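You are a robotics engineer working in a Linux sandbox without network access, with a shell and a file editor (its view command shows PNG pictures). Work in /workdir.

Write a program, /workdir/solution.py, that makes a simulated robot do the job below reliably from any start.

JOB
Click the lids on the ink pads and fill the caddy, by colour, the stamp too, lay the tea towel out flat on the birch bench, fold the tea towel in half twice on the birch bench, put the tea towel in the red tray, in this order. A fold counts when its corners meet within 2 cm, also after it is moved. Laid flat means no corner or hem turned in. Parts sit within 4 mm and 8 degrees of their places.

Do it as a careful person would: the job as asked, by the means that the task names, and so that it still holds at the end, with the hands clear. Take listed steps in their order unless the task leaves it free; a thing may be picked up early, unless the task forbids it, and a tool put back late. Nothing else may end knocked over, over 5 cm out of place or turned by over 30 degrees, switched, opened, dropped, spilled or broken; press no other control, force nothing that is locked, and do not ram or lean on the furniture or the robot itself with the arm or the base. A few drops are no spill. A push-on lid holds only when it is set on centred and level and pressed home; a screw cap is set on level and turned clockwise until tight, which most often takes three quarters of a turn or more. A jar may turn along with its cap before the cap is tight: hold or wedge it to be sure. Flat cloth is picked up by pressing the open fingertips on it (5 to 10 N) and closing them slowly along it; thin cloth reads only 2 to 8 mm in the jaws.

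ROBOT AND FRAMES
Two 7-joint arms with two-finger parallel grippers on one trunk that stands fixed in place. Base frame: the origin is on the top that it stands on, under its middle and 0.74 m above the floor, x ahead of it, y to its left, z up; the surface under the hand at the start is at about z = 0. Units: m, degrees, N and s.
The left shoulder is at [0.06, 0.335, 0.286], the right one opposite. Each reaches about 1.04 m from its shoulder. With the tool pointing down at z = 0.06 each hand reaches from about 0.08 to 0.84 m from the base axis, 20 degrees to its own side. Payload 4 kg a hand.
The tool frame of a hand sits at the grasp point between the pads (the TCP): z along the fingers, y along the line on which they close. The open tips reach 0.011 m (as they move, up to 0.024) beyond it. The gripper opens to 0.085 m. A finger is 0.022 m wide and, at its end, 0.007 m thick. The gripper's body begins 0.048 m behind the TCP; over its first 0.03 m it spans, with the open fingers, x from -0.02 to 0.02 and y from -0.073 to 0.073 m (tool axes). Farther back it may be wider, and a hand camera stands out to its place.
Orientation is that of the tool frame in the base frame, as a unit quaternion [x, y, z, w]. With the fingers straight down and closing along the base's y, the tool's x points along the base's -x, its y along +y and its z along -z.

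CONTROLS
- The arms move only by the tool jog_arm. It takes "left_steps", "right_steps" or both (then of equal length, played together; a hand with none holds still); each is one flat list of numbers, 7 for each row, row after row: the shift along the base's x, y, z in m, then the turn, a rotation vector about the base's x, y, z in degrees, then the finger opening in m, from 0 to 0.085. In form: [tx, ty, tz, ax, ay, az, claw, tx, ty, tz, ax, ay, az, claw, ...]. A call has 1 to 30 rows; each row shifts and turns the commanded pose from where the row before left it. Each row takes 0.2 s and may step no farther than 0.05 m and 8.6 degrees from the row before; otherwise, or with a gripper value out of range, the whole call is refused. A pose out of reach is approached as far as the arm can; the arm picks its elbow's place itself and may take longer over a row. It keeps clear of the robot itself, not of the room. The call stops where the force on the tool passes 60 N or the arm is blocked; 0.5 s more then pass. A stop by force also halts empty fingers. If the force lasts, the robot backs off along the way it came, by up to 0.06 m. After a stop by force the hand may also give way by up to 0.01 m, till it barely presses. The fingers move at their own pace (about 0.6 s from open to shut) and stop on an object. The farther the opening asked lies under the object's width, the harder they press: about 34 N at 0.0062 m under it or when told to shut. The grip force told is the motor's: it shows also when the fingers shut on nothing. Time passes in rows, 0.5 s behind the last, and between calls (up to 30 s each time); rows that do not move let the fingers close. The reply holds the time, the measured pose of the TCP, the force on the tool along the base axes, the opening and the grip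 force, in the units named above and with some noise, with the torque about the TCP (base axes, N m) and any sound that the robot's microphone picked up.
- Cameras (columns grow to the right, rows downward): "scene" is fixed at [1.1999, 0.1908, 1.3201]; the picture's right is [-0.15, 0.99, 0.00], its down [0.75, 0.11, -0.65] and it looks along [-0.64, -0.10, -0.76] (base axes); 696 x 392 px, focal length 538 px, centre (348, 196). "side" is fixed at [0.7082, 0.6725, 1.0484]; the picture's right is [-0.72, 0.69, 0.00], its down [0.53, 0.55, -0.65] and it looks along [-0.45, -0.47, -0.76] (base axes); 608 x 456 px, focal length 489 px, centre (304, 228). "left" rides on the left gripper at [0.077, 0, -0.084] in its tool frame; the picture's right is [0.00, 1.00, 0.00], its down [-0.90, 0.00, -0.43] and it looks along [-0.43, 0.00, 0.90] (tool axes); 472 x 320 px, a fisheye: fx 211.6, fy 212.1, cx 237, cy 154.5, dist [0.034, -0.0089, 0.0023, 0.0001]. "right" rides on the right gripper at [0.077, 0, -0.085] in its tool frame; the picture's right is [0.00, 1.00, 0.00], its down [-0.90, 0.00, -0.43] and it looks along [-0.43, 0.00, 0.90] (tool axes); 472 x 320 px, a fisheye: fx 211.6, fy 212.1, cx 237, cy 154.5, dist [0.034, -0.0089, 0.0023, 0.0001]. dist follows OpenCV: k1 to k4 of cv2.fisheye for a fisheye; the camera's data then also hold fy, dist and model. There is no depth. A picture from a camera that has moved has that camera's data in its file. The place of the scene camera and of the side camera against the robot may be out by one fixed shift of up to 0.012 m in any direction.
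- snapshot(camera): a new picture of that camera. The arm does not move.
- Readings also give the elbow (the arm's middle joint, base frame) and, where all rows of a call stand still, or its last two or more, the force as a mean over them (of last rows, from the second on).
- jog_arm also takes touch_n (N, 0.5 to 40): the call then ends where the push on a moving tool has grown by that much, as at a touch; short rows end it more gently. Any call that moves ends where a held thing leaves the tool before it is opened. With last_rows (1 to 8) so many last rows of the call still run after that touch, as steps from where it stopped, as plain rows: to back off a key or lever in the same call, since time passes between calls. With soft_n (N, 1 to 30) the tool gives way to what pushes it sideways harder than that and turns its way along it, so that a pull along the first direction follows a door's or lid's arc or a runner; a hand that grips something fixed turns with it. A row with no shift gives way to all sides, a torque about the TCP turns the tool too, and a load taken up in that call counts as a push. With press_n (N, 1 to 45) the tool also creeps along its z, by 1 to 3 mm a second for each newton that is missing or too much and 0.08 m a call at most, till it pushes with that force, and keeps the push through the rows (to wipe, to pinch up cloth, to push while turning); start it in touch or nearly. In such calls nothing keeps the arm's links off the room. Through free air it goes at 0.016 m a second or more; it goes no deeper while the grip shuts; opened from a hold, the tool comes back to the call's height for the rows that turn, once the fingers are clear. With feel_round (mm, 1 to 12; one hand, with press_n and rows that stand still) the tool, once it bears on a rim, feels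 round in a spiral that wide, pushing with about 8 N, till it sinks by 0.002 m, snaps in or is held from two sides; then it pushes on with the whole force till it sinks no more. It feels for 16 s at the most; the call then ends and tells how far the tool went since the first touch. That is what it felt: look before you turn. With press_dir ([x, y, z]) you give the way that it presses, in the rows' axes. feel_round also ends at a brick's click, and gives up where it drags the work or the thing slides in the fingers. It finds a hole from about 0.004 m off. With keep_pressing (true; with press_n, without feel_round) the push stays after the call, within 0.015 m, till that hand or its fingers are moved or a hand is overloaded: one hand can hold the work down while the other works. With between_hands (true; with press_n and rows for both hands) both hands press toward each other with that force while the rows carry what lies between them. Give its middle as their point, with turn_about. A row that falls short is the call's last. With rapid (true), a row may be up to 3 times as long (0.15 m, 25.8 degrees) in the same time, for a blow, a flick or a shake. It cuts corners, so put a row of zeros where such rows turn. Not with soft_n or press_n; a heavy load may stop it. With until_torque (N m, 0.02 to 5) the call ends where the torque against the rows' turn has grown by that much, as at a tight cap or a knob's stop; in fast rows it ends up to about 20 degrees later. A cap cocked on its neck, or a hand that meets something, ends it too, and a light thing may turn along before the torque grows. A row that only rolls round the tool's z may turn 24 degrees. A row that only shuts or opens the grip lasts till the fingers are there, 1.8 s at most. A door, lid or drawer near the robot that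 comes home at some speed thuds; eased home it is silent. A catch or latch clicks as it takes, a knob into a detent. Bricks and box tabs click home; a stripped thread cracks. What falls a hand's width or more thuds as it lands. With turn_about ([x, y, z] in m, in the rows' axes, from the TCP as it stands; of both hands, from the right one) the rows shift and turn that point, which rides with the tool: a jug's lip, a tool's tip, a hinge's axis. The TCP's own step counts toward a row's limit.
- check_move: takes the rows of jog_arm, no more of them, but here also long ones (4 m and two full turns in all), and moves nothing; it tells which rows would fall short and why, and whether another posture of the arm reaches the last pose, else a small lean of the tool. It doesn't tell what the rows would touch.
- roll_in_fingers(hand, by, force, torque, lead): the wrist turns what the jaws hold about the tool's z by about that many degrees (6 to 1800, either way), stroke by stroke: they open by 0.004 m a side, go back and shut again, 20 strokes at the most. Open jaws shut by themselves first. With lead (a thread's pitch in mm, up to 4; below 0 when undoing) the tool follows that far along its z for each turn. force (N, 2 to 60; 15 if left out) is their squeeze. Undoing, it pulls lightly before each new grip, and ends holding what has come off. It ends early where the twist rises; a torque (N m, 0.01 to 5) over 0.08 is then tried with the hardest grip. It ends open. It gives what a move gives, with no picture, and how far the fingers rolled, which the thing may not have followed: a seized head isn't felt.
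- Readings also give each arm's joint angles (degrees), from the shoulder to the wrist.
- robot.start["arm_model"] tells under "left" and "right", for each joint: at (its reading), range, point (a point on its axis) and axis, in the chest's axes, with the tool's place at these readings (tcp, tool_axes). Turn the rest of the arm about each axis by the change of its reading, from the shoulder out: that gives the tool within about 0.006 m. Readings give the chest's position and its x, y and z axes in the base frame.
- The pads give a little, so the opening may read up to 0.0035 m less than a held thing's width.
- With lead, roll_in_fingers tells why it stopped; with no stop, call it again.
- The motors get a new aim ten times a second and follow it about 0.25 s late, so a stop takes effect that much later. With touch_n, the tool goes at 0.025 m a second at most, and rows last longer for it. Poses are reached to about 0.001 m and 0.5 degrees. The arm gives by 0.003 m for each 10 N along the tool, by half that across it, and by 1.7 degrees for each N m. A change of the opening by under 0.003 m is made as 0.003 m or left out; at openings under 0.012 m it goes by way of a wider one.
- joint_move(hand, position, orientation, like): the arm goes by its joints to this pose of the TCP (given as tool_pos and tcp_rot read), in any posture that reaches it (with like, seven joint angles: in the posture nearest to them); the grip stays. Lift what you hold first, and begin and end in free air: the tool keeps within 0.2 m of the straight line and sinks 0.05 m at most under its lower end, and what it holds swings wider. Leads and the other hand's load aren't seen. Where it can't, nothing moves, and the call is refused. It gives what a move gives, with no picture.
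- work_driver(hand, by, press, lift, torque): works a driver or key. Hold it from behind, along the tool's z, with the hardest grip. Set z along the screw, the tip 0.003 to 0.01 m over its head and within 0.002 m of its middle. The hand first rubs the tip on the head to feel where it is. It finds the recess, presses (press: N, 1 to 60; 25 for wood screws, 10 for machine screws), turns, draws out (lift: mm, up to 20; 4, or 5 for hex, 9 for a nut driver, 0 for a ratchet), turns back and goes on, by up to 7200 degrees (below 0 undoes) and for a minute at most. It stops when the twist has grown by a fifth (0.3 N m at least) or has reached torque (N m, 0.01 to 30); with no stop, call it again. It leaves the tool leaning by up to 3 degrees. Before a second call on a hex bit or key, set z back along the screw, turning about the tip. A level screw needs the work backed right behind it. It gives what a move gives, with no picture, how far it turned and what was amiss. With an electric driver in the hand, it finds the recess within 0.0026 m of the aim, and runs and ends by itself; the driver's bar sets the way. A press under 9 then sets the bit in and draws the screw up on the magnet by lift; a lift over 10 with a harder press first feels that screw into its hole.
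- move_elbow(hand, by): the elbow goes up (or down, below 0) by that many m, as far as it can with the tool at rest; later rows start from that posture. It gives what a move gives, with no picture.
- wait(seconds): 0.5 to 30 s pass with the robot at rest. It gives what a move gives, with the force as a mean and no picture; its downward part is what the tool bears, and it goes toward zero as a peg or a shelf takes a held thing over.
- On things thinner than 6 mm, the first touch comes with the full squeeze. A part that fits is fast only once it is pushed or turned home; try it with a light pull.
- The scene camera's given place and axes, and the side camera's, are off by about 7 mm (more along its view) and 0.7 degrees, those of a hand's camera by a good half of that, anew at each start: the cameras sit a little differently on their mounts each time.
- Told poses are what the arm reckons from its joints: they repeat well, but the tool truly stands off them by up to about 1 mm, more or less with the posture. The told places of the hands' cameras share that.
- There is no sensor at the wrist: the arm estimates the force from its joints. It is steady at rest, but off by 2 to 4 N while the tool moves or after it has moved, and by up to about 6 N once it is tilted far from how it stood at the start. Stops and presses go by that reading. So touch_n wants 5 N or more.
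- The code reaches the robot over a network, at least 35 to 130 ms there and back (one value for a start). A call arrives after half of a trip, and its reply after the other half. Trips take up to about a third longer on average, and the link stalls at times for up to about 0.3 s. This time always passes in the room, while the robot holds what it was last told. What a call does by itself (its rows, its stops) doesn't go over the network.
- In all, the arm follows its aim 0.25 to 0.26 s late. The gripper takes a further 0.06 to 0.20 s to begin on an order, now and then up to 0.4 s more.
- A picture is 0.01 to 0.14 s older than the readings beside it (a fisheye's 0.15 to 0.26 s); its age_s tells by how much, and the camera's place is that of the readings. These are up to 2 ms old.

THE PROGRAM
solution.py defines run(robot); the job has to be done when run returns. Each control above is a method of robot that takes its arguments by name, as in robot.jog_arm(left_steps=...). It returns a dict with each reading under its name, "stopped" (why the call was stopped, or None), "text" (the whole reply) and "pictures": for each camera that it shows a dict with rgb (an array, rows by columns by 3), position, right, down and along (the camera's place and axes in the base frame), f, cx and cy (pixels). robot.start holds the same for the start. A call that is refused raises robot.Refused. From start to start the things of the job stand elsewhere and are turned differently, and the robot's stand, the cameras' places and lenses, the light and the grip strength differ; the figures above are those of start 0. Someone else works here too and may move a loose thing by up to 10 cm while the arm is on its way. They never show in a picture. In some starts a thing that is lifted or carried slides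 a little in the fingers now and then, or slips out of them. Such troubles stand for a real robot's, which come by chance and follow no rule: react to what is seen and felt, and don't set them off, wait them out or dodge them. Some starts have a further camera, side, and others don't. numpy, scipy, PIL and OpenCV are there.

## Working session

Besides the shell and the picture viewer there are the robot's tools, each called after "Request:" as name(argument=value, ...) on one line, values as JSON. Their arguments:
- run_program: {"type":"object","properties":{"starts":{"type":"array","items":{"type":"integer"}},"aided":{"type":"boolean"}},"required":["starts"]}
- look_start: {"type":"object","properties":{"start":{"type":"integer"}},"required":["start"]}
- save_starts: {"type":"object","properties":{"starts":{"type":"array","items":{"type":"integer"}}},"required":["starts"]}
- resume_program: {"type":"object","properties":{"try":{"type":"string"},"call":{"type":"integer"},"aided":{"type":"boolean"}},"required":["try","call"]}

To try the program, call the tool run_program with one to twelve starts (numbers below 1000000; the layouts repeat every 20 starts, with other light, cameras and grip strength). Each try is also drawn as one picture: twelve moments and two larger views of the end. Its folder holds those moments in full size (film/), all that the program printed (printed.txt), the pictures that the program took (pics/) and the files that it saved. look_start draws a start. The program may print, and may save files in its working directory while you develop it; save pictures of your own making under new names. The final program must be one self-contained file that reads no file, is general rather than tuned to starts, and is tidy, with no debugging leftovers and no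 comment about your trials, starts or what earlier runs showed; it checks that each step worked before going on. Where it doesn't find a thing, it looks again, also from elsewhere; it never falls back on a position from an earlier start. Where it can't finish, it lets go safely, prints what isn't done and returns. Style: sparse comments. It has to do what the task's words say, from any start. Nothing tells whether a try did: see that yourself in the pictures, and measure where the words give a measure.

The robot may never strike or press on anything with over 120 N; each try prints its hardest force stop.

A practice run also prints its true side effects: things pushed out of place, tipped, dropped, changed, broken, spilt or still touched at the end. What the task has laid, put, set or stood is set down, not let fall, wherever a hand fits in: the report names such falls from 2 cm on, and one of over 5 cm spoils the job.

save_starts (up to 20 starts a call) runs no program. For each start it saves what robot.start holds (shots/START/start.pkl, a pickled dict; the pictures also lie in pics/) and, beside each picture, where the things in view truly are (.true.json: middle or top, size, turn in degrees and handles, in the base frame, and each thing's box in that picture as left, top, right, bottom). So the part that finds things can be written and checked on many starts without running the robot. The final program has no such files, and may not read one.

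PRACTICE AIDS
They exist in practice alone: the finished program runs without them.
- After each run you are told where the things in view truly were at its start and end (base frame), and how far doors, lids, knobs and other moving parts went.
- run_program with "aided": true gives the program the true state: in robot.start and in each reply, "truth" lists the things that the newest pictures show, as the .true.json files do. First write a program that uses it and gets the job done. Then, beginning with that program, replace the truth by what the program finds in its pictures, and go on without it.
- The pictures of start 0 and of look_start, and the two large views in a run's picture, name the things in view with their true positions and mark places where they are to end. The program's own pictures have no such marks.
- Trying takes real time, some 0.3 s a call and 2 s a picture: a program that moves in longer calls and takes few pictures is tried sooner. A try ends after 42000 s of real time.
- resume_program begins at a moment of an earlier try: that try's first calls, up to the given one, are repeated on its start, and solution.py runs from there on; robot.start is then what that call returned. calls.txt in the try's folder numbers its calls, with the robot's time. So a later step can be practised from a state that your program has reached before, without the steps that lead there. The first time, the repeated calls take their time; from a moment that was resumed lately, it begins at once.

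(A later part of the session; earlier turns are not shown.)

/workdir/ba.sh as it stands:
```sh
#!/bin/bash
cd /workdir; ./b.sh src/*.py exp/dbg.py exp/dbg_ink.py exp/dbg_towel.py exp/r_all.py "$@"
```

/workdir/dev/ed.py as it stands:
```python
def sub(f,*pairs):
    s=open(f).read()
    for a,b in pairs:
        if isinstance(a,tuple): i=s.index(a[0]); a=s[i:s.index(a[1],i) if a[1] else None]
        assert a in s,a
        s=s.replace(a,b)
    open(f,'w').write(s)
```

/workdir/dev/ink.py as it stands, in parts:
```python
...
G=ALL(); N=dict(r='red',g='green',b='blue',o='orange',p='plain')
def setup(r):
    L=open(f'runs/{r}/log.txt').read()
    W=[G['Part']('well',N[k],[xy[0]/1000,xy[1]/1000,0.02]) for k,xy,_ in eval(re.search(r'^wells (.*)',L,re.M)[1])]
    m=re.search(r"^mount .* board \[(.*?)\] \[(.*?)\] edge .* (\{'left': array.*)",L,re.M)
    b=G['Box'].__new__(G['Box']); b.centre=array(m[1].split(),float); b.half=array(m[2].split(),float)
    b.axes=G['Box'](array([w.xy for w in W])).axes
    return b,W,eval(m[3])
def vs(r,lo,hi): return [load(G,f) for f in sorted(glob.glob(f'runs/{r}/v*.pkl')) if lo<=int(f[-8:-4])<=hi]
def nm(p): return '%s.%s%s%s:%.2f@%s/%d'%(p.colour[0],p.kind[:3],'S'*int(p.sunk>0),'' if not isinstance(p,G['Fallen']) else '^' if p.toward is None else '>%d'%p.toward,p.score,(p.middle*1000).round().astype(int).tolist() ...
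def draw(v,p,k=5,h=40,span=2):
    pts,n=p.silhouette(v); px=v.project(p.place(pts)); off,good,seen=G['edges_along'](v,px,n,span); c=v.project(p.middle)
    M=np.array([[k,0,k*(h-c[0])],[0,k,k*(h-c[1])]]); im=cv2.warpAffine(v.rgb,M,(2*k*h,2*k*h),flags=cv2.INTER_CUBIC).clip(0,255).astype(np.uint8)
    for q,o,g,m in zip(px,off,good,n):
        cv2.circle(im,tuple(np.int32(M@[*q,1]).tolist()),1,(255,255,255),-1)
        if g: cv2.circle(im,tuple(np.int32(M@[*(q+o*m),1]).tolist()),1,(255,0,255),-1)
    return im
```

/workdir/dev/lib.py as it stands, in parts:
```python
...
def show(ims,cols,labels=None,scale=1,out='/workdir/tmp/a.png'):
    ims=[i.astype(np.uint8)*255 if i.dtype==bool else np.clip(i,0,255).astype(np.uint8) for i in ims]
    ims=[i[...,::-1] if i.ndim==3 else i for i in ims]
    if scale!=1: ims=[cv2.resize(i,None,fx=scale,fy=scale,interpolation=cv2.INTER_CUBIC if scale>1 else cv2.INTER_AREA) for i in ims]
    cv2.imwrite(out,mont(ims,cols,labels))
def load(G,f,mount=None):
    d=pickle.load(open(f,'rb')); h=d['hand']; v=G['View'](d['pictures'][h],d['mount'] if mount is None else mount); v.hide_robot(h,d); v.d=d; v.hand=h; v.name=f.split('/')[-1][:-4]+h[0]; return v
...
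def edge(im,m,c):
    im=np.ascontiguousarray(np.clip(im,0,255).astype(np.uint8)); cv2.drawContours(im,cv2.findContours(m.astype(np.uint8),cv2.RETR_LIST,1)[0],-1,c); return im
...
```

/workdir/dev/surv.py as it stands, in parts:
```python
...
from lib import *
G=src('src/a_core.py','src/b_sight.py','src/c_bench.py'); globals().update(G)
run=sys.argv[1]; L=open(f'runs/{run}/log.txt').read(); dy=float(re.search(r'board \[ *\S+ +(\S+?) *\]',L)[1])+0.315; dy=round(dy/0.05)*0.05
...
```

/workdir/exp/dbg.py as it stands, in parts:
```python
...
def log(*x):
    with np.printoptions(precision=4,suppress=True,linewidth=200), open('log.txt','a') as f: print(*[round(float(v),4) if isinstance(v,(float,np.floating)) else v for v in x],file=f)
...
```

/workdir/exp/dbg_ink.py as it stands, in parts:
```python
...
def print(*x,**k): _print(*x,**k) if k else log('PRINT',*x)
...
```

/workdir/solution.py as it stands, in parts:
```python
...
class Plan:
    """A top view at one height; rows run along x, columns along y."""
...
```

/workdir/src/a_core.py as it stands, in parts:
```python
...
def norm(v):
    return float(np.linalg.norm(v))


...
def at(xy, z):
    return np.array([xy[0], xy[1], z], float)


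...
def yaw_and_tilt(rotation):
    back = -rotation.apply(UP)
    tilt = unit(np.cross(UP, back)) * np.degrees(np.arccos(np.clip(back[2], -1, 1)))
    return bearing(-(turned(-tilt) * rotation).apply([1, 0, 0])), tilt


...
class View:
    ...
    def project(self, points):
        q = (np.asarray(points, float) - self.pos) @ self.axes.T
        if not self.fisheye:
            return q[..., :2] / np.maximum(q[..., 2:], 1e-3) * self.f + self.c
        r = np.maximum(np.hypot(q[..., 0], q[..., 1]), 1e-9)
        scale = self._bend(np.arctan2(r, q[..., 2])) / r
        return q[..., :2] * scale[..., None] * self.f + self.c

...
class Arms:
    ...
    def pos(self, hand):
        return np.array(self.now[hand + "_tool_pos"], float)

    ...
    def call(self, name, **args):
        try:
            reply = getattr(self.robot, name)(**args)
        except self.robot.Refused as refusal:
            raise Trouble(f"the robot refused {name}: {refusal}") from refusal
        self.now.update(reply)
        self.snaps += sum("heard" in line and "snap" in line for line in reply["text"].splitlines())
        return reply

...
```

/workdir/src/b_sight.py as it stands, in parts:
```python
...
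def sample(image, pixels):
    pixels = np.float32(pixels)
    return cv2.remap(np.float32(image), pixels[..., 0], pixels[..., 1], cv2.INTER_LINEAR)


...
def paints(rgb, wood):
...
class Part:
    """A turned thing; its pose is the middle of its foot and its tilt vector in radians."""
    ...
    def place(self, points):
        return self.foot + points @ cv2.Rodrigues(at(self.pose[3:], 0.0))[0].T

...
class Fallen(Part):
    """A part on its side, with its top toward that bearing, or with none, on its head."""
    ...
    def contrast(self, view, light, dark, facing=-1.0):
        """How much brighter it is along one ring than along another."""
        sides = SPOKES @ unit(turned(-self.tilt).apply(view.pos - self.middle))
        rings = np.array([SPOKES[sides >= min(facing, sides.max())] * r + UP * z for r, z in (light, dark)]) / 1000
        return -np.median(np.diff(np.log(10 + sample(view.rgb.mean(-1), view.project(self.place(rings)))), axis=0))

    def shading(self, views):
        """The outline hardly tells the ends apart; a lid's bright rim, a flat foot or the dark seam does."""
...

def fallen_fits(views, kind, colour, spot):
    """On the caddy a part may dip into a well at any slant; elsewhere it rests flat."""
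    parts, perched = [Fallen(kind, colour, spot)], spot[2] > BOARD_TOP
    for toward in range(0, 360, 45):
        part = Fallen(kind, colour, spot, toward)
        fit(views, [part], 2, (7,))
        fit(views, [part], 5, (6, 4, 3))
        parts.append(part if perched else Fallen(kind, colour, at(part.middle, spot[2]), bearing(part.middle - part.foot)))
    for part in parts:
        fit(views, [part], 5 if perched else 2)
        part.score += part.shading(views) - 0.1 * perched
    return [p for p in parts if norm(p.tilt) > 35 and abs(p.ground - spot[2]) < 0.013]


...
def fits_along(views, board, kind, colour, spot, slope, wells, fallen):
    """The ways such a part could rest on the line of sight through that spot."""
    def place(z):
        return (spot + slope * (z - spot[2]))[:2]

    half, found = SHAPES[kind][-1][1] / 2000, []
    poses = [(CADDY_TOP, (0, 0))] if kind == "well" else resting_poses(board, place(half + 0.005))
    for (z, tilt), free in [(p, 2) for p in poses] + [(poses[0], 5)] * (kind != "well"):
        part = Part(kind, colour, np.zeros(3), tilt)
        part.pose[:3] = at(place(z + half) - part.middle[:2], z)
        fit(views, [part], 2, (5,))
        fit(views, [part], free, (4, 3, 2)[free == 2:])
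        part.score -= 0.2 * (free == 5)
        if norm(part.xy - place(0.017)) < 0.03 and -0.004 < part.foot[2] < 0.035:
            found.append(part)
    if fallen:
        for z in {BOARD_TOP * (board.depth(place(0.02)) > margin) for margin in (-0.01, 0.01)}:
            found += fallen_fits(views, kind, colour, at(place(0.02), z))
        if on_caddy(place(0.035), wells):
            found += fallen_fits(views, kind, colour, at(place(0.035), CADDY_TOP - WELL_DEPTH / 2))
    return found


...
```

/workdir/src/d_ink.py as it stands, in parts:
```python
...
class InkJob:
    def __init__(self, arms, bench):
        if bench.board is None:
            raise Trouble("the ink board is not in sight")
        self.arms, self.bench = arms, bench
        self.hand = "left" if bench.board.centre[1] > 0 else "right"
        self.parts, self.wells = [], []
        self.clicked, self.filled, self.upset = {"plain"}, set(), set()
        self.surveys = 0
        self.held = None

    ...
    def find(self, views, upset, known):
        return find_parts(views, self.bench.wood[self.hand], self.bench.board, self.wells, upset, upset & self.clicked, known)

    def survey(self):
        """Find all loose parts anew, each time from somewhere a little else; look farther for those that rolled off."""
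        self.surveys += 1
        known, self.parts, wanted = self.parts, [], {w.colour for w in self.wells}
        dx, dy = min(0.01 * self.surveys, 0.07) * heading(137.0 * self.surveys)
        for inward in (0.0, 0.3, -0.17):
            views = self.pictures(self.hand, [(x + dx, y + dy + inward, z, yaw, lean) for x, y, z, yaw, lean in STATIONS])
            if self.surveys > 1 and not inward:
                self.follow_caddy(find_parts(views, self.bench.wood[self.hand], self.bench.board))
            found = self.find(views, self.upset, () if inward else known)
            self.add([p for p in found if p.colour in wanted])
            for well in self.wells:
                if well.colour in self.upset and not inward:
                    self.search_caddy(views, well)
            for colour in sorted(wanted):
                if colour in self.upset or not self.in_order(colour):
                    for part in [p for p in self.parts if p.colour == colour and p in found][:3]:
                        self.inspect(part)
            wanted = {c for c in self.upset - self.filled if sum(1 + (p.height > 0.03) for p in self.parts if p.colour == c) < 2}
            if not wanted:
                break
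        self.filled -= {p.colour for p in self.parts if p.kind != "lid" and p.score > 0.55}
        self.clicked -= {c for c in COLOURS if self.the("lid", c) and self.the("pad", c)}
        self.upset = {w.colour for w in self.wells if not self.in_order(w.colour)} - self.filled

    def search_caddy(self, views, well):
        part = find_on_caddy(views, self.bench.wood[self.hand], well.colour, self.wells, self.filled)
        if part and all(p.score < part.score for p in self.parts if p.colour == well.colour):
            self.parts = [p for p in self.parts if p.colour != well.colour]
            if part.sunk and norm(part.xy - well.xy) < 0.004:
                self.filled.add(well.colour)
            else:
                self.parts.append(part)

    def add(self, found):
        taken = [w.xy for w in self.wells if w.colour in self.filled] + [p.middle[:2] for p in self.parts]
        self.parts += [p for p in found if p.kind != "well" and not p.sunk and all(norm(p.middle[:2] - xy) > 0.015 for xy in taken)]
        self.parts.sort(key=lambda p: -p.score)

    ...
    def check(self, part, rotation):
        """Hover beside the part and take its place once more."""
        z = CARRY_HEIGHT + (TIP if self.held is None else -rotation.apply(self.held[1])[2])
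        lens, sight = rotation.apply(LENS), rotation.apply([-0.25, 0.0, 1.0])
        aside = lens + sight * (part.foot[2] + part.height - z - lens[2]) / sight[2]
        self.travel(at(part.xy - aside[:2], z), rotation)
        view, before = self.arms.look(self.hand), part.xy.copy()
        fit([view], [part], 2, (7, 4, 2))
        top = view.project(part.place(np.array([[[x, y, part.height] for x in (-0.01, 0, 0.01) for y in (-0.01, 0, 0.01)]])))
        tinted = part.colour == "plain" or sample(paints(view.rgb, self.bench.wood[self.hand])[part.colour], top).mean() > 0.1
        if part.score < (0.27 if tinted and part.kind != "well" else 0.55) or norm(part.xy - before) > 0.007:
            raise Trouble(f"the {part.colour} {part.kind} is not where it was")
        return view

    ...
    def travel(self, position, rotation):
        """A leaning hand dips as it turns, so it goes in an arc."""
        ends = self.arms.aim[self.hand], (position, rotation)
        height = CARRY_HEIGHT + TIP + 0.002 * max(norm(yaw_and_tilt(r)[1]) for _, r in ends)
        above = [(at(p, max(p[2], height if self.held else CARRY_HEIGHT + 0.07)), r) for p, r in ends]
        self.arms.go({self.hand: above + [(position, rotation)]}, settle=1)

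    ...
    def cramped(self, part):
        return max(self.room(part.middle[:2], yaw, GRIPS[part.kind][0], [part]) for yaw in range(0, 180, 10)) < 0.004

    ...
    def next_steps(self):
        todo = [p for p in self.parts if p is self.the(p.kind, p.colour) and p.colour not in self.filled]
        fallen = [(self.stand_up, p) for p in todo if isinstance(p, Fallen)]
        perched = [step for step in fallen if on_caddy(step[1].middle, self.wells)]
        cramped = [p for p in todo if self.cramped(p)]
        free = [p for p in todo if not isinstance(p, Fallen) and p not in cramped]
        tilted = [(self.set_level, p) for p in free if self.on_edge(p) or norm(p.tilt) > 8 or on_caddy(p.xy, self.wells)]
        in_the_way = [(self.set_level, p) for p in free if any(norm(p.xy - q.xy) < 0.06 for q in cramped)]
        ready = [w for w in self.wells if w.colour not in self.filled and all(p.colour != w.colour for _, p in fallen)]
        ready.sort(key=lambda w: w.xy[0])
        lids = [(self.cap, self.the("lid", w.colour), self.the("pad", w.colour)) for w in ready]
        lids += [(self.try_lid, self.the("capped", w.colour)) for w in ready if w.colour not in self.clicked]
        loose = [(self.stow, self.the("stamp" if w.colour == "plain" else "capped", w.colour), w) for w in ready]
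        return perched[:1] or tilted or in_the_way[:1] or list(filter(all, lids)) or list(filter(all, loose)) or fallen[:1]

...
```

View /workdir/tmp/a.png

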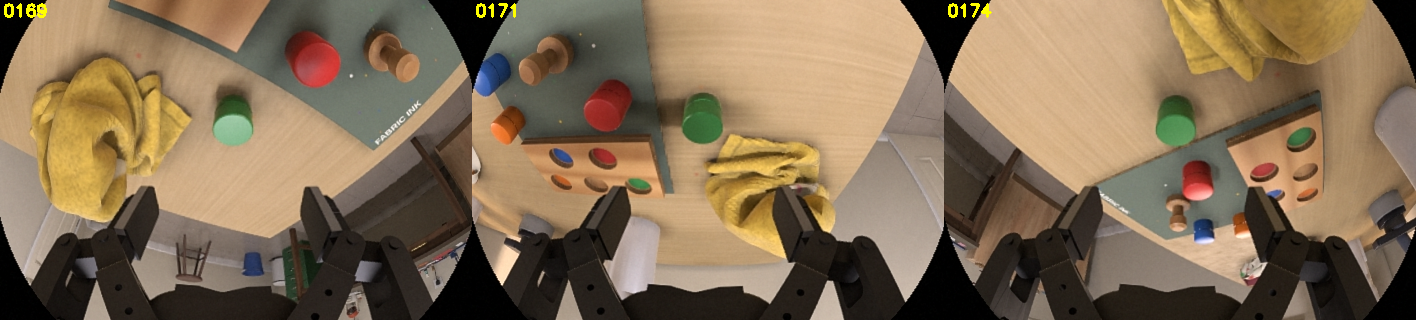

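```bash
cd /workdir && grep -c 'heard: pop' runs/*/log.txt | grep -v ':0'; grep -oh 'heard: [a-z, ]*' runs/*/log.txt | sort | uniq -c; sed -n 80,92p runs/072_start75/log.txt | cut -c1-180; cat > tmp/t.py <<'E'
exec(open('dev/ink.py').read())
ims=[]
for d in sorted(glob.glob('runs/0[67]*_*')):
    r=d[5:]
    if not os.path.exists(d+'/log.txt'): continue
    L=open(d+'/log.txt').read(); ns=sorted(int(f[-8:-4]) for f in glob.glob(d+'/v*.pkl')); seen=set()
    for c in [int(x) for x in re.findall(r'^INSPECT (\d+)',L,re.M)]:
        V=[load(G,d+'/v%04d.pkl'%n) for n in [n for n in ns if n<=c][-3:]]
        if len(V)<3 or 'truth' not in V[0].d: continue
        m=np.mean([v.pos[:2] for v in V],0); T=[t for t in V[0].d['truth'] if t['name'] in('round ink pad','ink pad lid') and np.linalg.norm(m-t['centre'][:2])<0.025]
        if len(T)!=2 or 5<T[0]['tilt']<175 or abs(T[0]['tilt']-T[1]['tilt'])>5 or tuple(T[0]['centre']) in seen: continue
        seen.add(tuple(T[0]['centre'])); z=min(t['foot_top_z'][0] for t in T); xy=T[0]['centre'][:2]
        p=G['Part']('capped','red',[*xy,z]); G['fit'](V,[p],2,(3,2)); q=G['Fallen']('capped','red',np.array([*xy,z])); G['fit'](V,[q],2,(3,2))
        zs=np.arange(8,28.1,0.5); prof=[]
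        for v in V:
            S=G['SPOKES'][G['SPOKES']@G['unit'](v.pos-p.middle)>0.25]
            g=np.log(10+G['sample'](v.rgb.mean(-1),v.project(p.place(np.array([S*.018+[0,0,h/1000] for h in zs])))))
            prof.append(g)
        g=np.hstack(prof); dip=np.median((g[:-10]+g[10:])/2-g[5:-5],axis=1)
        print(r,c,T[0]['tilt'],'z',z,'up %.2f dn %.2f'%(p.score,q.score),'flat',np.round([q.contrast(v,(6,0),(14.5,0)) for v in V],2),'seam',zs[5:-5][np.argmax(dip)],round(dip.max(),3))
E
python3 tmp/t.py
```

```text
runs/070_start61/log.txt:1
runs/072_start75/log.txt:1
      2 heard: pop
    275 heard: snap
      3 heard: thud
      1 heard: thud, thud
      1 heard: thud, thud, thud
PRINT Trying again: the red capped slipped out of the fingers.
INSPECT 279 r.capped>0:0.72 ['r.capped>0:0.70'] [('pad', 90), ('lid', 90)]
SURVEY 279 447.6 r.capped>0:0.70 pobg [('pad', [0.339, -0.366, 0.024], 90), ('lid', [0.353, -0.366, 0.024], 90)]
 check red capped 0.48 [('pad', [13.4, -0.7], [0.005, 0.043], 90)]
   !! 284 462.7 jog_arm ['heard: pop']
  lower [ 0.1 -0.4  0.1] [ 0.6 -0.4  2.8] 0.036
   !! 290 473.3 jog_arm ['heard: snap']
  lower [ 0.6 -0.3  1.9] [ 0.5 -0.6 -0.3] 0.0364
STOOD 299 r.capped>0:0.48
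 elbow 313 r 0.02 [ 0.24 -0.3   0.67] [ 0.23 -0.32  0.67] 1.2
INSPECT 314 r.capped:0.77 ['r.capped:0.74'] [('pad', 0), ('lid', 0)]
SURVEY 314 518.4 r.capped:0.74 pobg 
 check red capped 0.69 [('pad', [0.5, -0.2], [0.006, 0.035], 0), ('lid', [0.5, -0.2], [0.026, 0.042], 0)]
061_start0 204 0 z 0.006 up 0.75 dn 0.52 flat [ 0.17 -0.07 -0.01] seam 20.5 0.018
061_start0 211 0 z 0.006 up 0.65 dn 0.48 flat [ 0.19 -0.05 -0.04] seam 13.0 0.01
061_start0 533 0 z 0.006 up 0.73 dn 0.49 flat [ 0.11 -0.08 -0.04] seam 19.0 0.016
061_start0 700 180 z 0.006 up 0.58 dn 0.49 flat [ 0.01 -0.06  0.  ] seam 18.5 0.015
061_start11 967 0 z 0.006 up 0.68 dn 0.55 flat [ 0.18 -0.02  0.07] seam 20.5 0.019
061_start3 350 0 z 0.006 up 0.64 dn 0.65 flat [ 0.2  -0.03 -0.02] seam 20.5 0.008
061_start3 784 180 z 0.006 up 0.43 dn 0.77 flat [-0.   -0.06  0.  ] seam 11.0 0.023
061_start3 829 0 z 0.006 up 0.80 dn 0.57 flat [ 0.13 -0.07 -0.02] seam 19.5 0.009
061_start8 733 0 z 0.006 up 0.66 dn 0.73 flat [ 0.13 -0.02  0.16] seam 19.5 0.005
061_start8 786 180 z 0.006 up 0.40 dn 0.77 flat [0.01 0.01 0.  ] seam 19.5 0.044
061_start8 845 0 z 0.006 up 0.68 dn 0.71 flat [ 0.13 -0.04  0.18] seam 21.0 0.014
063_start56 163 0 z 0.006 up 0.55 dn 0.55 flat [ 0.18 -0.05  0.08] seam 21.0 0.01
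070_start60 166 0 z 0.02 up 0.76 dn 0.53 flat [ 0.21 -0.08  0.03] seam 25.0 0.003
070_start60 290 0 z 0.02 up 0.77 dn 0.55 flat [ 0.2  -0.09  0.04] seam 19.5 0.013
070_start60 373 0 z 0.02 up 0.64 dn 0.52 flat [ 0.22 -0.07  0.02] seam 20.0 0.007
070_start60 396 0 z 0.02 up 0.50 dn 0.48 flat [ 0.18 -0.12  0.02] seam 18.0 0.003
070_start61 211 0 z 0.02 up 0.58 dn 0.54 flat [ 0.22 -0.01  0.15] seam 20.0 0.009
070_start61 327 0 z 0.02 up 0.55 dn 0.49 flat [ 0.26 -0.02  0.16] seam 20.5 0.006
070_start61 378 0 z 0.02 up 0.54 dn 0.53 flat [ 0.26 -0.02  0.11] seam 20.0 0.01
070_start61 500 0 z 0.02 up 0.49 dn 0.50 flat [ 0.19 -0.02  0.1 ] seam 20.5 0.012
070_start61 717 0 z 0.006 up 0.60 dn 0.69 flat [ 0.19 -0.05  0.07] seam 20.5 0.021
070_start61 814 0 z 0.006 up 0.55 dn 0.69 flat [ 0.18 -0.04  0.06] seam 21.0 0.015
070_start61 911 0 z 0.006 up 0.63 dn 0.65 flat [ 0.14 -0.03  0.08] seam 20.5 0.012
070_start61 964 0 z 0.02 up 0.53 dn 0.52 flat [ 0.18 -0.04  0.1 ] seam 20.0 0.011
070_start61 1001 0 z 0.006 up 0.54 dn 0.68 flat [ 0.17 -0.05  0.03] seam 22.0 0.014
070_start61 1076 0 z 0.006 up 0.68 dn 0.64 flat [ 0.16 -0.05  0.06] seam 19.5 0.018
070_start61 1122 0 z 0.02 up 0.52 dn 0.52 flat [ 0.19 -0.04  0.09] seam 21.0 0.008
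070_start61 1158 0 z 0.006 up 0.60 dn 0.67 flat [ 0.17 -0.03  0.05] seam 20.0 0.025
070_start61 1209 0 z 0.02 up 0.54 dn 0.55 flat [ 0.21 -0.01  0.14] seam 20.5 0.012
070_start61 1276 0 z 0.006 up 0.64 dn 0.66 flat [ 0.17 -0.05  0.07] seam 20.5 0.009
070_start63 197 0 z 0.02 up 0.57 dn 0.42 flat [ 0.19 -0.13  0.02] seam 19.0 0.014
070_start63 342 0 z 0.006 up 0.66 dn 0.41 flat [ 0.13 -0.07  0.06] seam 20.5 0.008
070_start63 661 0 z 0.006 up 0.64 dn 0.38 flat [ 0.11 -0.06  0.04] seam 15.5 0.011
070_start64 182 0 z 0.02 up 0.69 dn 0.61 flat [ 0.18 -0.04  0.06] seam 20.0 0.014
070_start64 298 0 z 0.02 up 0.53 dn 0.57 flat [ 0.18 -0.04  0.06] seam 19.5 0.011
070_start64 349 0 z 0.02 up 0.50 dn 0.55 flat [ 0.19 -0.05  0.07] seam 21.5 0.012
070_start64 513 0 z 0.02 up 0.55 dn 0.57 flat [ 0.17 -0.04  0.07] seam 24.5 0.012
070_start64 574 0 z 0.02 up 0.52 dn 0.56 flat [ 0.2  -0.05  0.08] seam 20.0 0.039
070_start64 708 0 z 0.02 up 0.55 dn 0.59 flat [ 0.17 -0.08  0.06] seam 20.5 0.019
070_start64 760 0 z 0.02 up 0.55 dn 0.59 flat [ 0.19 -0.04  0.04] seam 20.5 0.027
070_start64 818 0 z 0.02 up 0.61 dn 0.53 flat [ 0.19 -0.04  0.07] seam 20.0 0.029
070_start65 233 0 z 0.02 up 0.62 dn 0.52 flat [ 0.2  -0.04  0.07] seam 20.0 0.021
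070_start65 321 180 z 0.0 up 0.49 dn 0.53 flat [ 0.01 -0.04 -0.01] seam 18.5 0.013
070_start65 457 0 z 0.006 up 0.77 dn 0.56 flat [ 0.11 -0.09  0.02] seam 20.0 0.014
071_start66 288 0 z 0.006 up 0.85 dn 0.61 flat [ 0.16 -0.03  0.08] seam 19.0 0.007
071_start66 352 0 z 0.006 up 0.79 dn 0.58 flat [ 0.17 -0.04  0.11] seam 14.5 0.007
071_start67 288 0 z 0.006 up 0.57 dn 0.52 flat [ 0.16 -0.01  0.03] seam 20.5 0.015
071_start68 402 0 z 0.006 up 0.62 dn 0.64 flat [ 0.16 -0.02  0.17] seam 20.5 0.009
071_start70 219 0 z 0.006 up 0.58 dn 0.63 flat [ 0.1  -0.02  0.05] seam 18.0 0.01
071_start71 226 0 z 0.006 up 0.69 dn 0.51 flat [ 0.16 -0.08  0.04] seam 18.5 0.009
072_start72 443 0 z 0.006 up 0.75 dn 0.61 flat [ 0.08 -0.08 -0.02] seam 20.0 0.02
072_start74 69 0 z 0.006 up 0.63 dn 0.71 flat [ 0.16 -0.04  0.06] seam 21.0 0.139
072_start74 257 0 z 0.0 up 0.42 dn 0.40 flat [ 0.14 -0.04  0.05] seam 22.0 0.008
072_start74 334 0 z 0.006 up 0.78 dn 0.63 flat [ 0.16 -0.03  0.06] seam 20.0 0.014
072_start75 126 0 z 0.006 up 0.47 dn 0.59 flat [ 0.21 -0.12  0.  ] seam 20.0 0.066
072_start75 314 0 z 0.006 up 0.74 dn 0.62 flat [ 0.17 -0.12 -0.02] seam 20.0 0.015
072_start77 174 180 z 0.0 up 0.47 dn 0.42 flat [ 0.02 -0.02 -0.01] seam 11.5 0.029
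```

```bash
cd /workdir && cat > tmp/t.py <<'E'
exec(open('dev/ink.py').read())
ims=[]
for r,c,xy,z in ('070_start63',420,(.215,-.316),.016),('070_start65',524,(.127,-.312),0.):
    b,W,wood=setup(r); V=[v for v in vs(r,c,c+40) if v.pos[2]>0.25][:4]; w=wood[V[0].hand]
    P=sorted(G['fallen_fits'](V,'stamp','plain',np.array([*xy,z])),key=lambda p:-p.score); print([nm(p) for p in P[:4]])
    ims+=[draw(v,P[0]) for v in V[:3]]
    ctr=np.mean([x.xy for x in W],0); Q=[G['Plan'](v,ctr,0.15,0.025) for v in V]
    t=np.sum([G['paints'](p.rgb,w)['plain']&p.clear for p in Q],0)>=np.maximum(np.sum([p.clear for p in Q],0),1)
    ims.append(cv2.resize(edge(Q[0].rgb,t,(0,0,255)),(400,400)))
show(ims,4)
E
python3 tmp/t.py
```

```text
['p.sta>0:0.38@[213, -308, 25]/100', 'p.sta>34:0.37@[215, -315, 24]/100', 'p.sta>-45:0.33@[220, -308, 32]/110', 'p.sta>-153:0.32@[215, -318, 31]/97']
['p.sta>0:0.06@[127, -312, 16]/100', 'p.sta>45:0.06@[127, -312, 16]/99', 'p.sta>90:0.06@[127, -312, 16]/100', 'p.sta>134:0.06@[127, -312, 16]/99']
```

View /workdir/tmp/a.png

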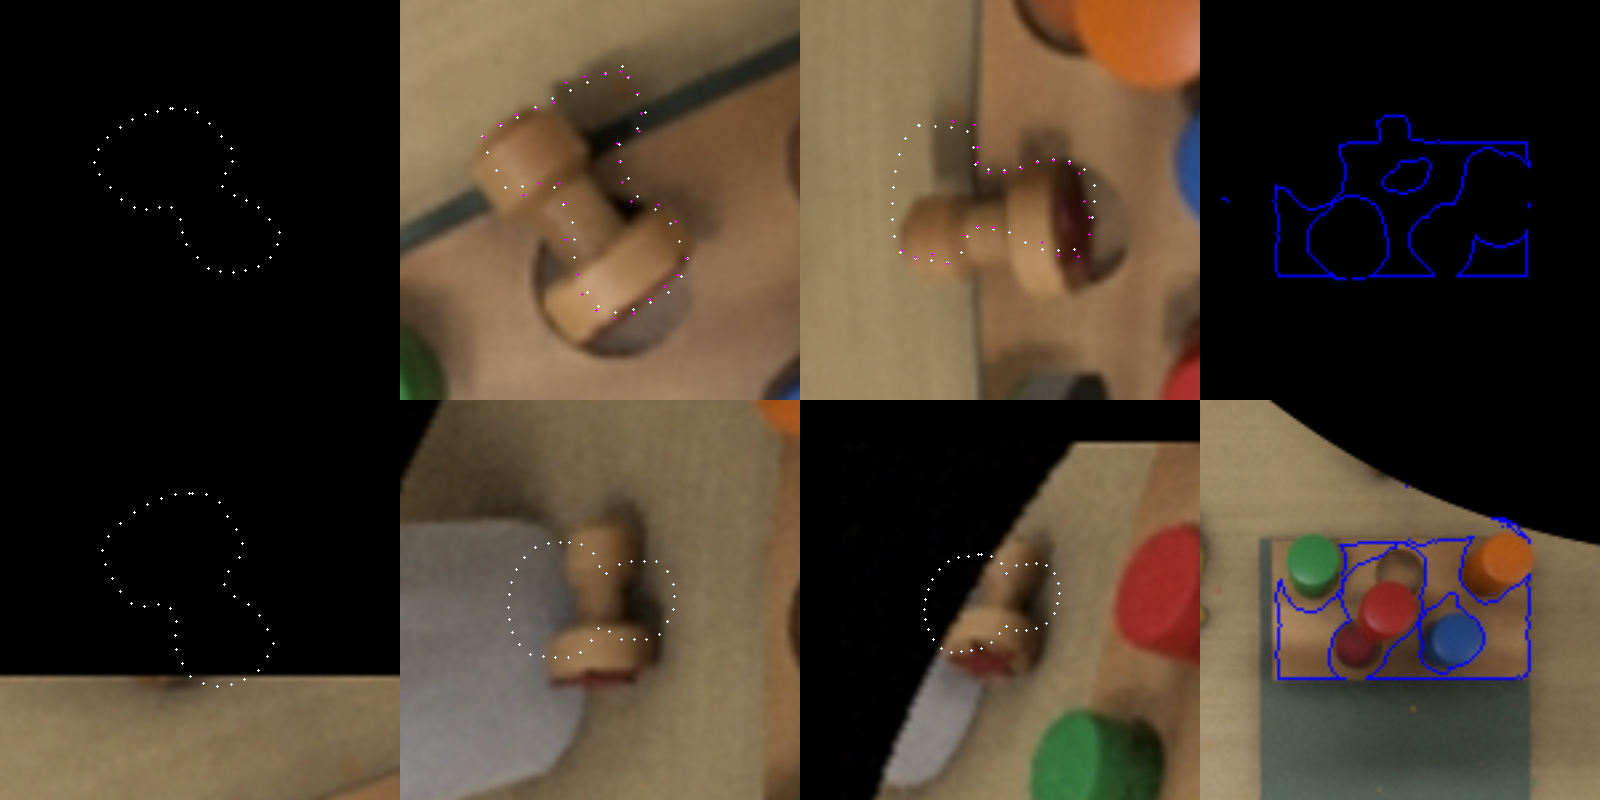

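```bash
cd /workdir && cat > tmp/t.py <<'E'
exec(open('dev/ink.py').read())
sets=[]
for d in sorted(glob.glob('runs/0[67]*_*')):
    r=d[5:]
    if not os.path.exists(d+'/log.txt'): continue
    L=open(d+'/log.txt').read(); ns=sorted(int(f[-8:-4]) for f in glob.glob(d+'/v*.pkl')); seen=set()
    for tag,k in (r'INSPECT (\d+) p',3),(r'SURVEY (\d+)',4):
      for c in [int(x) for x in re.findall('^'+tag,L,re.M)][:4 if k==3 else 1]:
        V=[load(G,d+'/v%04d.pkl'%n) for n in [n for n in ns if n<=c][-k:]]
        if not V or 'truth' not in V[0].d: continue
        for t in V[0].d['truth']:
            if t['name']=='star stamp' and (k,*t['centre']) not in seen and (k==4 or np.linalg.norm(np.mean([v.pos[:2] for v in V],0)-t['centre'][:2])<0.03):
                seen.add((k,*t['centre']))
                if t['tilt']<2: sets.append(('up%d'%k,V,G['Part']('stamp','plain',[*t['centre'][:2],t['foot_top_z'][0]])))
                elif 90<t['tilt']<110: sets.append(('lie',V,max(G['fallen_fits'](V,'stamp','plain',np.array([*t['centre'][:2],t['centre'][2]-.016]).round(3).clip(None,[9,9,.006])),key=lambda p:p.score)))
print([s[0] for s in sets].count('lie'),[s[0] for s in sets].count('up3'),len(sets))
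import copy
def ev(sh):
    o={}
    for tag,V,p in sets:
        p=copy.deepcopy(p); p.rings=np.array(sh)/1000; G['fit'](V,[p],2,(3,2)); o.setdefault(tag,[]).append(p.score)
    return {k:(round(float(np.mean(v)),3),round(min(v),2)) for k,v in o.items()}
for sh in [G['SHAPES']['stamp'],
 [(18,0),(18,13),(8,16),(8,33),(12.1,35),(12.1,46),(8,50)],
 [(18,0),(18,14),(7.5,15),(7.5,33),(12.1,35),(12.1,47),(8,50)],
 [(14,0),(18,2),(18,14),(7.5,15),(7.5,33),(12.1,35),(12.1,47),(8,50)],
 [(14,0),(18,2),(18,13),(7.5,15),(7.5,33),(12.1,35),(12.1,46),(8,50)],
 [(18,2),(18,13),(7.5,15),(7.5,33),(12.1,35),(12.1,46),(8,50)],
 [(18,2),(18,13),(7.5,15),(7.5,33),(12.1,35),(12.1,47),(4,50)],
 [(18,2),(18,13),(7.5,15),(7.5,35),(12.1,36),(12.1,47),(4,50)],
 [(18,1),(18,13),(8,14),(8,31),(12.1,33),(12.1,47),(4,50)],
 ]: print(sh,ev(sh))
E
python3 tmp/t.py
```

```text
5 6 53
[(18, 0), (18, 13), (8, 16), (8, 28), (12.1, 36), (12.1, 46), (8, 50)] {'up4': (0.736, 0.45), 'lie': (0.51, 0.47), 'up3': (0.614, 0.57)}
[(18, 0), (18, 13), (8, 16), (8, 33), (12.1, 35), (12.1, 46), (8, 50)] {'up4': (0.736, 0.46), 'lie': (0.494, 0.45), 'up3': (0.61, 0.56)}
[(18, 0), (18, 14), (7.5, 15), (7.5, 33), (12.1, 35), (12.1, 47), (8, 50)] {'up4': (0.724, 0.46), 'lie': (0.455, 0.4), 'up3': (0.525, 0.46)}
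[(14, 0), (18, 2), (18, 14), (7.5, 15), (7.5, 33), (12.1, 35), (12.1, 47), (8, 50)] {'up4': (0.773, 0.56), 'lie': (0.554, 0.49), 'up3': (0.624, 0.55)}
[(14, 0), (18, 2), (18, 13), (7.5, 15), (7.5, 33), (12.1, 35), (12.1, 46), (8, 50)] {'up4': (0.784, 0.52), 'lie': (0.58, 0.49), 'up3': (0.699, 0.66)}
[(18, 2), (18, 13), (7.5, 15), (7.5, 33), (12.1, 35), (12.1, 46), (8, 50)] {'up4': (0.788, 0.58), 'lie': (0.561, 0.45), 'up3': (0.755, 0.71)}
[(18, 2), (18, 13), (7.5, 15), (7.5, 33), (12.1, 35), (12.1, 47), (4, 50)] {'up4': (0.774, 0.56), 'lie': (0.534, 0.45), 'up3': (0.635, 0.56)}
[(18, 2), (18, 13), (7.5, 15), (7.5, 35), (12.1, 36), (12.1, 47), (4, 50)] {'up4': (0.773, 0.55), 'lie': (0.521, 0.43), 'up3': (0.641, 0.56)}
[(18, 1), (18, 13), (8, 14), (8, 31), (12.1, 33), (12.1, 47), (4, 50)] {'up4': (0.771, 0.56), 'lie': (0.544, 0.48), 'up3': (0.628, 0.54)}
```

```bash
cd /workdir && python3 - <<'E'
s=open('tmp/t.py').read(); s=s[:s.index('for sh in [')]
s+='''for sh in [
 [(11,0),(18,2),(18,13),(8,15),(8,33),(12.1,35),(12.1,46),(8,50)],
 [(11,0),(18,3),(18,13),(8,15),(8,33),(12.1,35),(12.1,46),(8,50)],
 [(11,0),(18,2.5),(18,12),(8,14),(8,33),(12.1,35),(12.1,46),(8,50)],
 [(11,0),(18,2.5),(18,13),(8,14),(8,30),(12.1,35),(12.1,45),(8,49)],
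 [(11,0),(18,2.5),(18,13),(8,14),(8,30),(12.1,35),(12.1,45),(6,49.5)],
 [(11,0),(18,2.5),(18,13),(8,14),(8,28),(12.1,33),(12.1,45),(6,49.5)],
 [(11,0),(18,2.5),(18,13),(8.7,14),(8.7,30),(12.1,33),(12.1,45),(6,49.5)],
 [(11,0),(18.3,2.5),(18.3,12.5),(8.3,14),(8.3,30),(12.3,33),(12.3,45),(6,49.5)],
 ]: print(sh,ev(sh))
'''
exec(s)
E
```

```text
5 6 53
[(11, 0), (18, 2), (18, 13), (8, 15), (8, 33), (12.1, 35), (12.1, 46), (8, 50)] {'up4': (0.784, 0.52), 'lie': (0.604, 0.5), 'up3': (0.699, 0.66)}
[(11, 0), (18, 3), (18, 13), (8, 15), (8, 33), (12.1, 35), (12.1, 46), (8, 50)] {'up4': (0.795, 0.58), 'lie': (0.64, 0.51), 'up3': (0.749, 0.71)}
[(11, 0), (18, 2.5), (18, 12), (8, 14), (8, 33), (12.1, 35), (12.1, 46), (8, 50)] {'up4': (0.782, 0.53), 'lie': (0.612, 0.5), 'up3': (0.706, 0.67)}
[(11, 0), (18, 2.5), (18, 13), (8, 14), (8, 30), (12.1, 35), (12.1, 45), (8, 49)] {'up4': (0.752, 0.49), 'lie': (0.645, 0.53), 'up3': (0.676, 0.59)}
[(11, 0), (18, 2.5), (18, 13), (8, 14), (8, 30), (12.1, 35), (12.1, 45), (6, 49.5)] {'up4': (0.748, 0.48), 'lie': (0.628, 0.53), 'up3': (0.685, 0.61)}
[(11, 0), (18, 2.5), (18, 13), (8, 14), (8, 28), (12.1, 33), (12.1, 45), (6, 49.5)] {'up4': (0.744, 0.45), 'lie': (0.648, 0.56), 'up3': (0.681, 0.61)}
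[(11, 0), (18, 2.5), (18, 13), (8.7, 14), (8.7, 30), (12.1, 33), (12.1, 45), (6, 49.5)] {'up4': (0.744, 0.45), 'lie': (0.66, 0.57), 'up3': (0.681, 0.61)}
[(11, 0), (18.3, 2.5), (18.3, 12.5), (8.3, 14), (8.3, 30), (12.3, 33), (12.3, 45), (6, 49.5)] {'up4': (0.765, 0.43), 'lie': (0.611, 0.54), 'up3': (0.642, 0.57)}
```

```bash
cd /workdir && cat > tmp/e.py <<'E'
import sys; sys.path.insert(0,'dev')
from ed import sub
sub('src/b_sight.py',
("[(18, 0), (18, 13), (8, 16), (8, 28), (12.1, 36), (12.1, 46), (8, 50)]","[(11, 0), (18, 3), (18, 13), (8.5, 14.5), (8.5, 30), (12.1, 34), (12.1, 46), (7, 50)]"),
("""    if fallen:
        for z in {""","""    if fallen and kind == "capped":
        for part in found[:len(poses)]:
            found.append(Fallen(kind, colour, part.foot))
            found[-1].score = part.score + found[-1].shading(views)
    if fallen:
        for z in {"""))
sub('src/a_core.py',
("""sum("heard" in line and "snap" in line for line in reply["text"].splitlines())""",
 """sum(("snap" in line) - ("pop" in line) for line in reply["text"].splitlines() if "heard" in line)"""))
sub('src/d_ink.py',
('self.clicked, self.filled, self.upset = {"plain"}, set(), set()','self.clicked, self.filled, self.upset = set(), set(), set()'),
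("""        self.surveys += 1
""","""        self.surveys += 1
        if self.arms.snaps < len(self.clicked):
            self.clicked -= self.upset
"""),
("0.002 * max(norm(yaw_and_tilt(r)[1]) for _, r in ends)","0.002 * max(0, *(norm(yaw_and_tilt(r)[1]) - 20 for _, r in ends))"),
("""            found = self.find(views, self.upset, () if inward else known)
""","""            found = self.find(views, self.upset, () if inward else known + self.leads(views, lost))
"""),
("""        known, self.parts, wanted = self.parts, [], {w.colour for w in self.wells}
""","""        known, lost, wanted, self.parts = self.parts, self.missing(), {w.colour for w in self.wells}, []
"""),
("""            wanted = {c for c in self.upset - self.filled if sum(1 + (p.height > 0.03) for p in self.parts if p.colour == c) < 2}
""","""            wanted = self.missing()
"""),
("""    def search_caddy(""",'''    def missing(self):
        return {c for c in self.upset - self.filled if sum(1 + (p.height > 0.03) for p in self.parts if p.colour == c) < 2}

    def leads(self, views, colours):
        """Every spot of these colours round the caddy, since a part may merge with it."""
        plans, leads = [Plan(view, self.bench.caddy.centre, 0.15, 0.025) for view in views], []
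        seen = np.maximum(sum(plan.clear for plan in plans), 1)
        for colour in colours:
            tinted = sum(paints(plan.rgb, self.bench.wood[self.hand])[colour] & plan.clear for plan in plans) == seen
            leads += [Part("pad", colour, at(xy, 0.0)) for xy in plans[0].xy[::7, ::7][tinted[::7, ::7]]][:120]
        return leads

    def search_caddy('''),
("""        cramped = [p for p in todo if self.cramped(p)]
        free = [p for p in todo if not isinstance(p, Fallen) and p not in cramped]
""","""        cramped = [p for p in todo if self.cramped(p) and (len(todo) < 3 or not isinstance(p, Fallen))]
        free = [p for p in todo if not isinstance(p, Fallen) and p not in cramped]
"""),
("""        tinted = part.colour == "plain" or sample(paints(view.rgb, self.bench.wood[self.hand])[part.colour], top).mean() > 0.1
        if part.score < (0.27 if tinted and part.kind != "well" else 0.55) or norm(part.xy - before) > 0.007:
""","""        tinted = sample(paints(view.rgb, self.bench.wood[self.hand])[part.colour], top).mean() > 0.1
        likely = part.kind != "well" and (tinted or part.kind == "stamp" or isinstance(part, Fallen))
        if part.score < (0.27 if likely else 0.55) or norm(part.xy - before) > 0.007:
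"""))
E
python3 tmp/e.py; sed -i "s/if key not in _DROPPED and i<len(r) and s.held.*:/if key not in _DROPPED and i<len(r):/" exp/drop4.py; ./ba.sh exp/drop4.py; python3 -m pyflakes solution.py | head
```

```text
python3.13: No module named pyflakes
```

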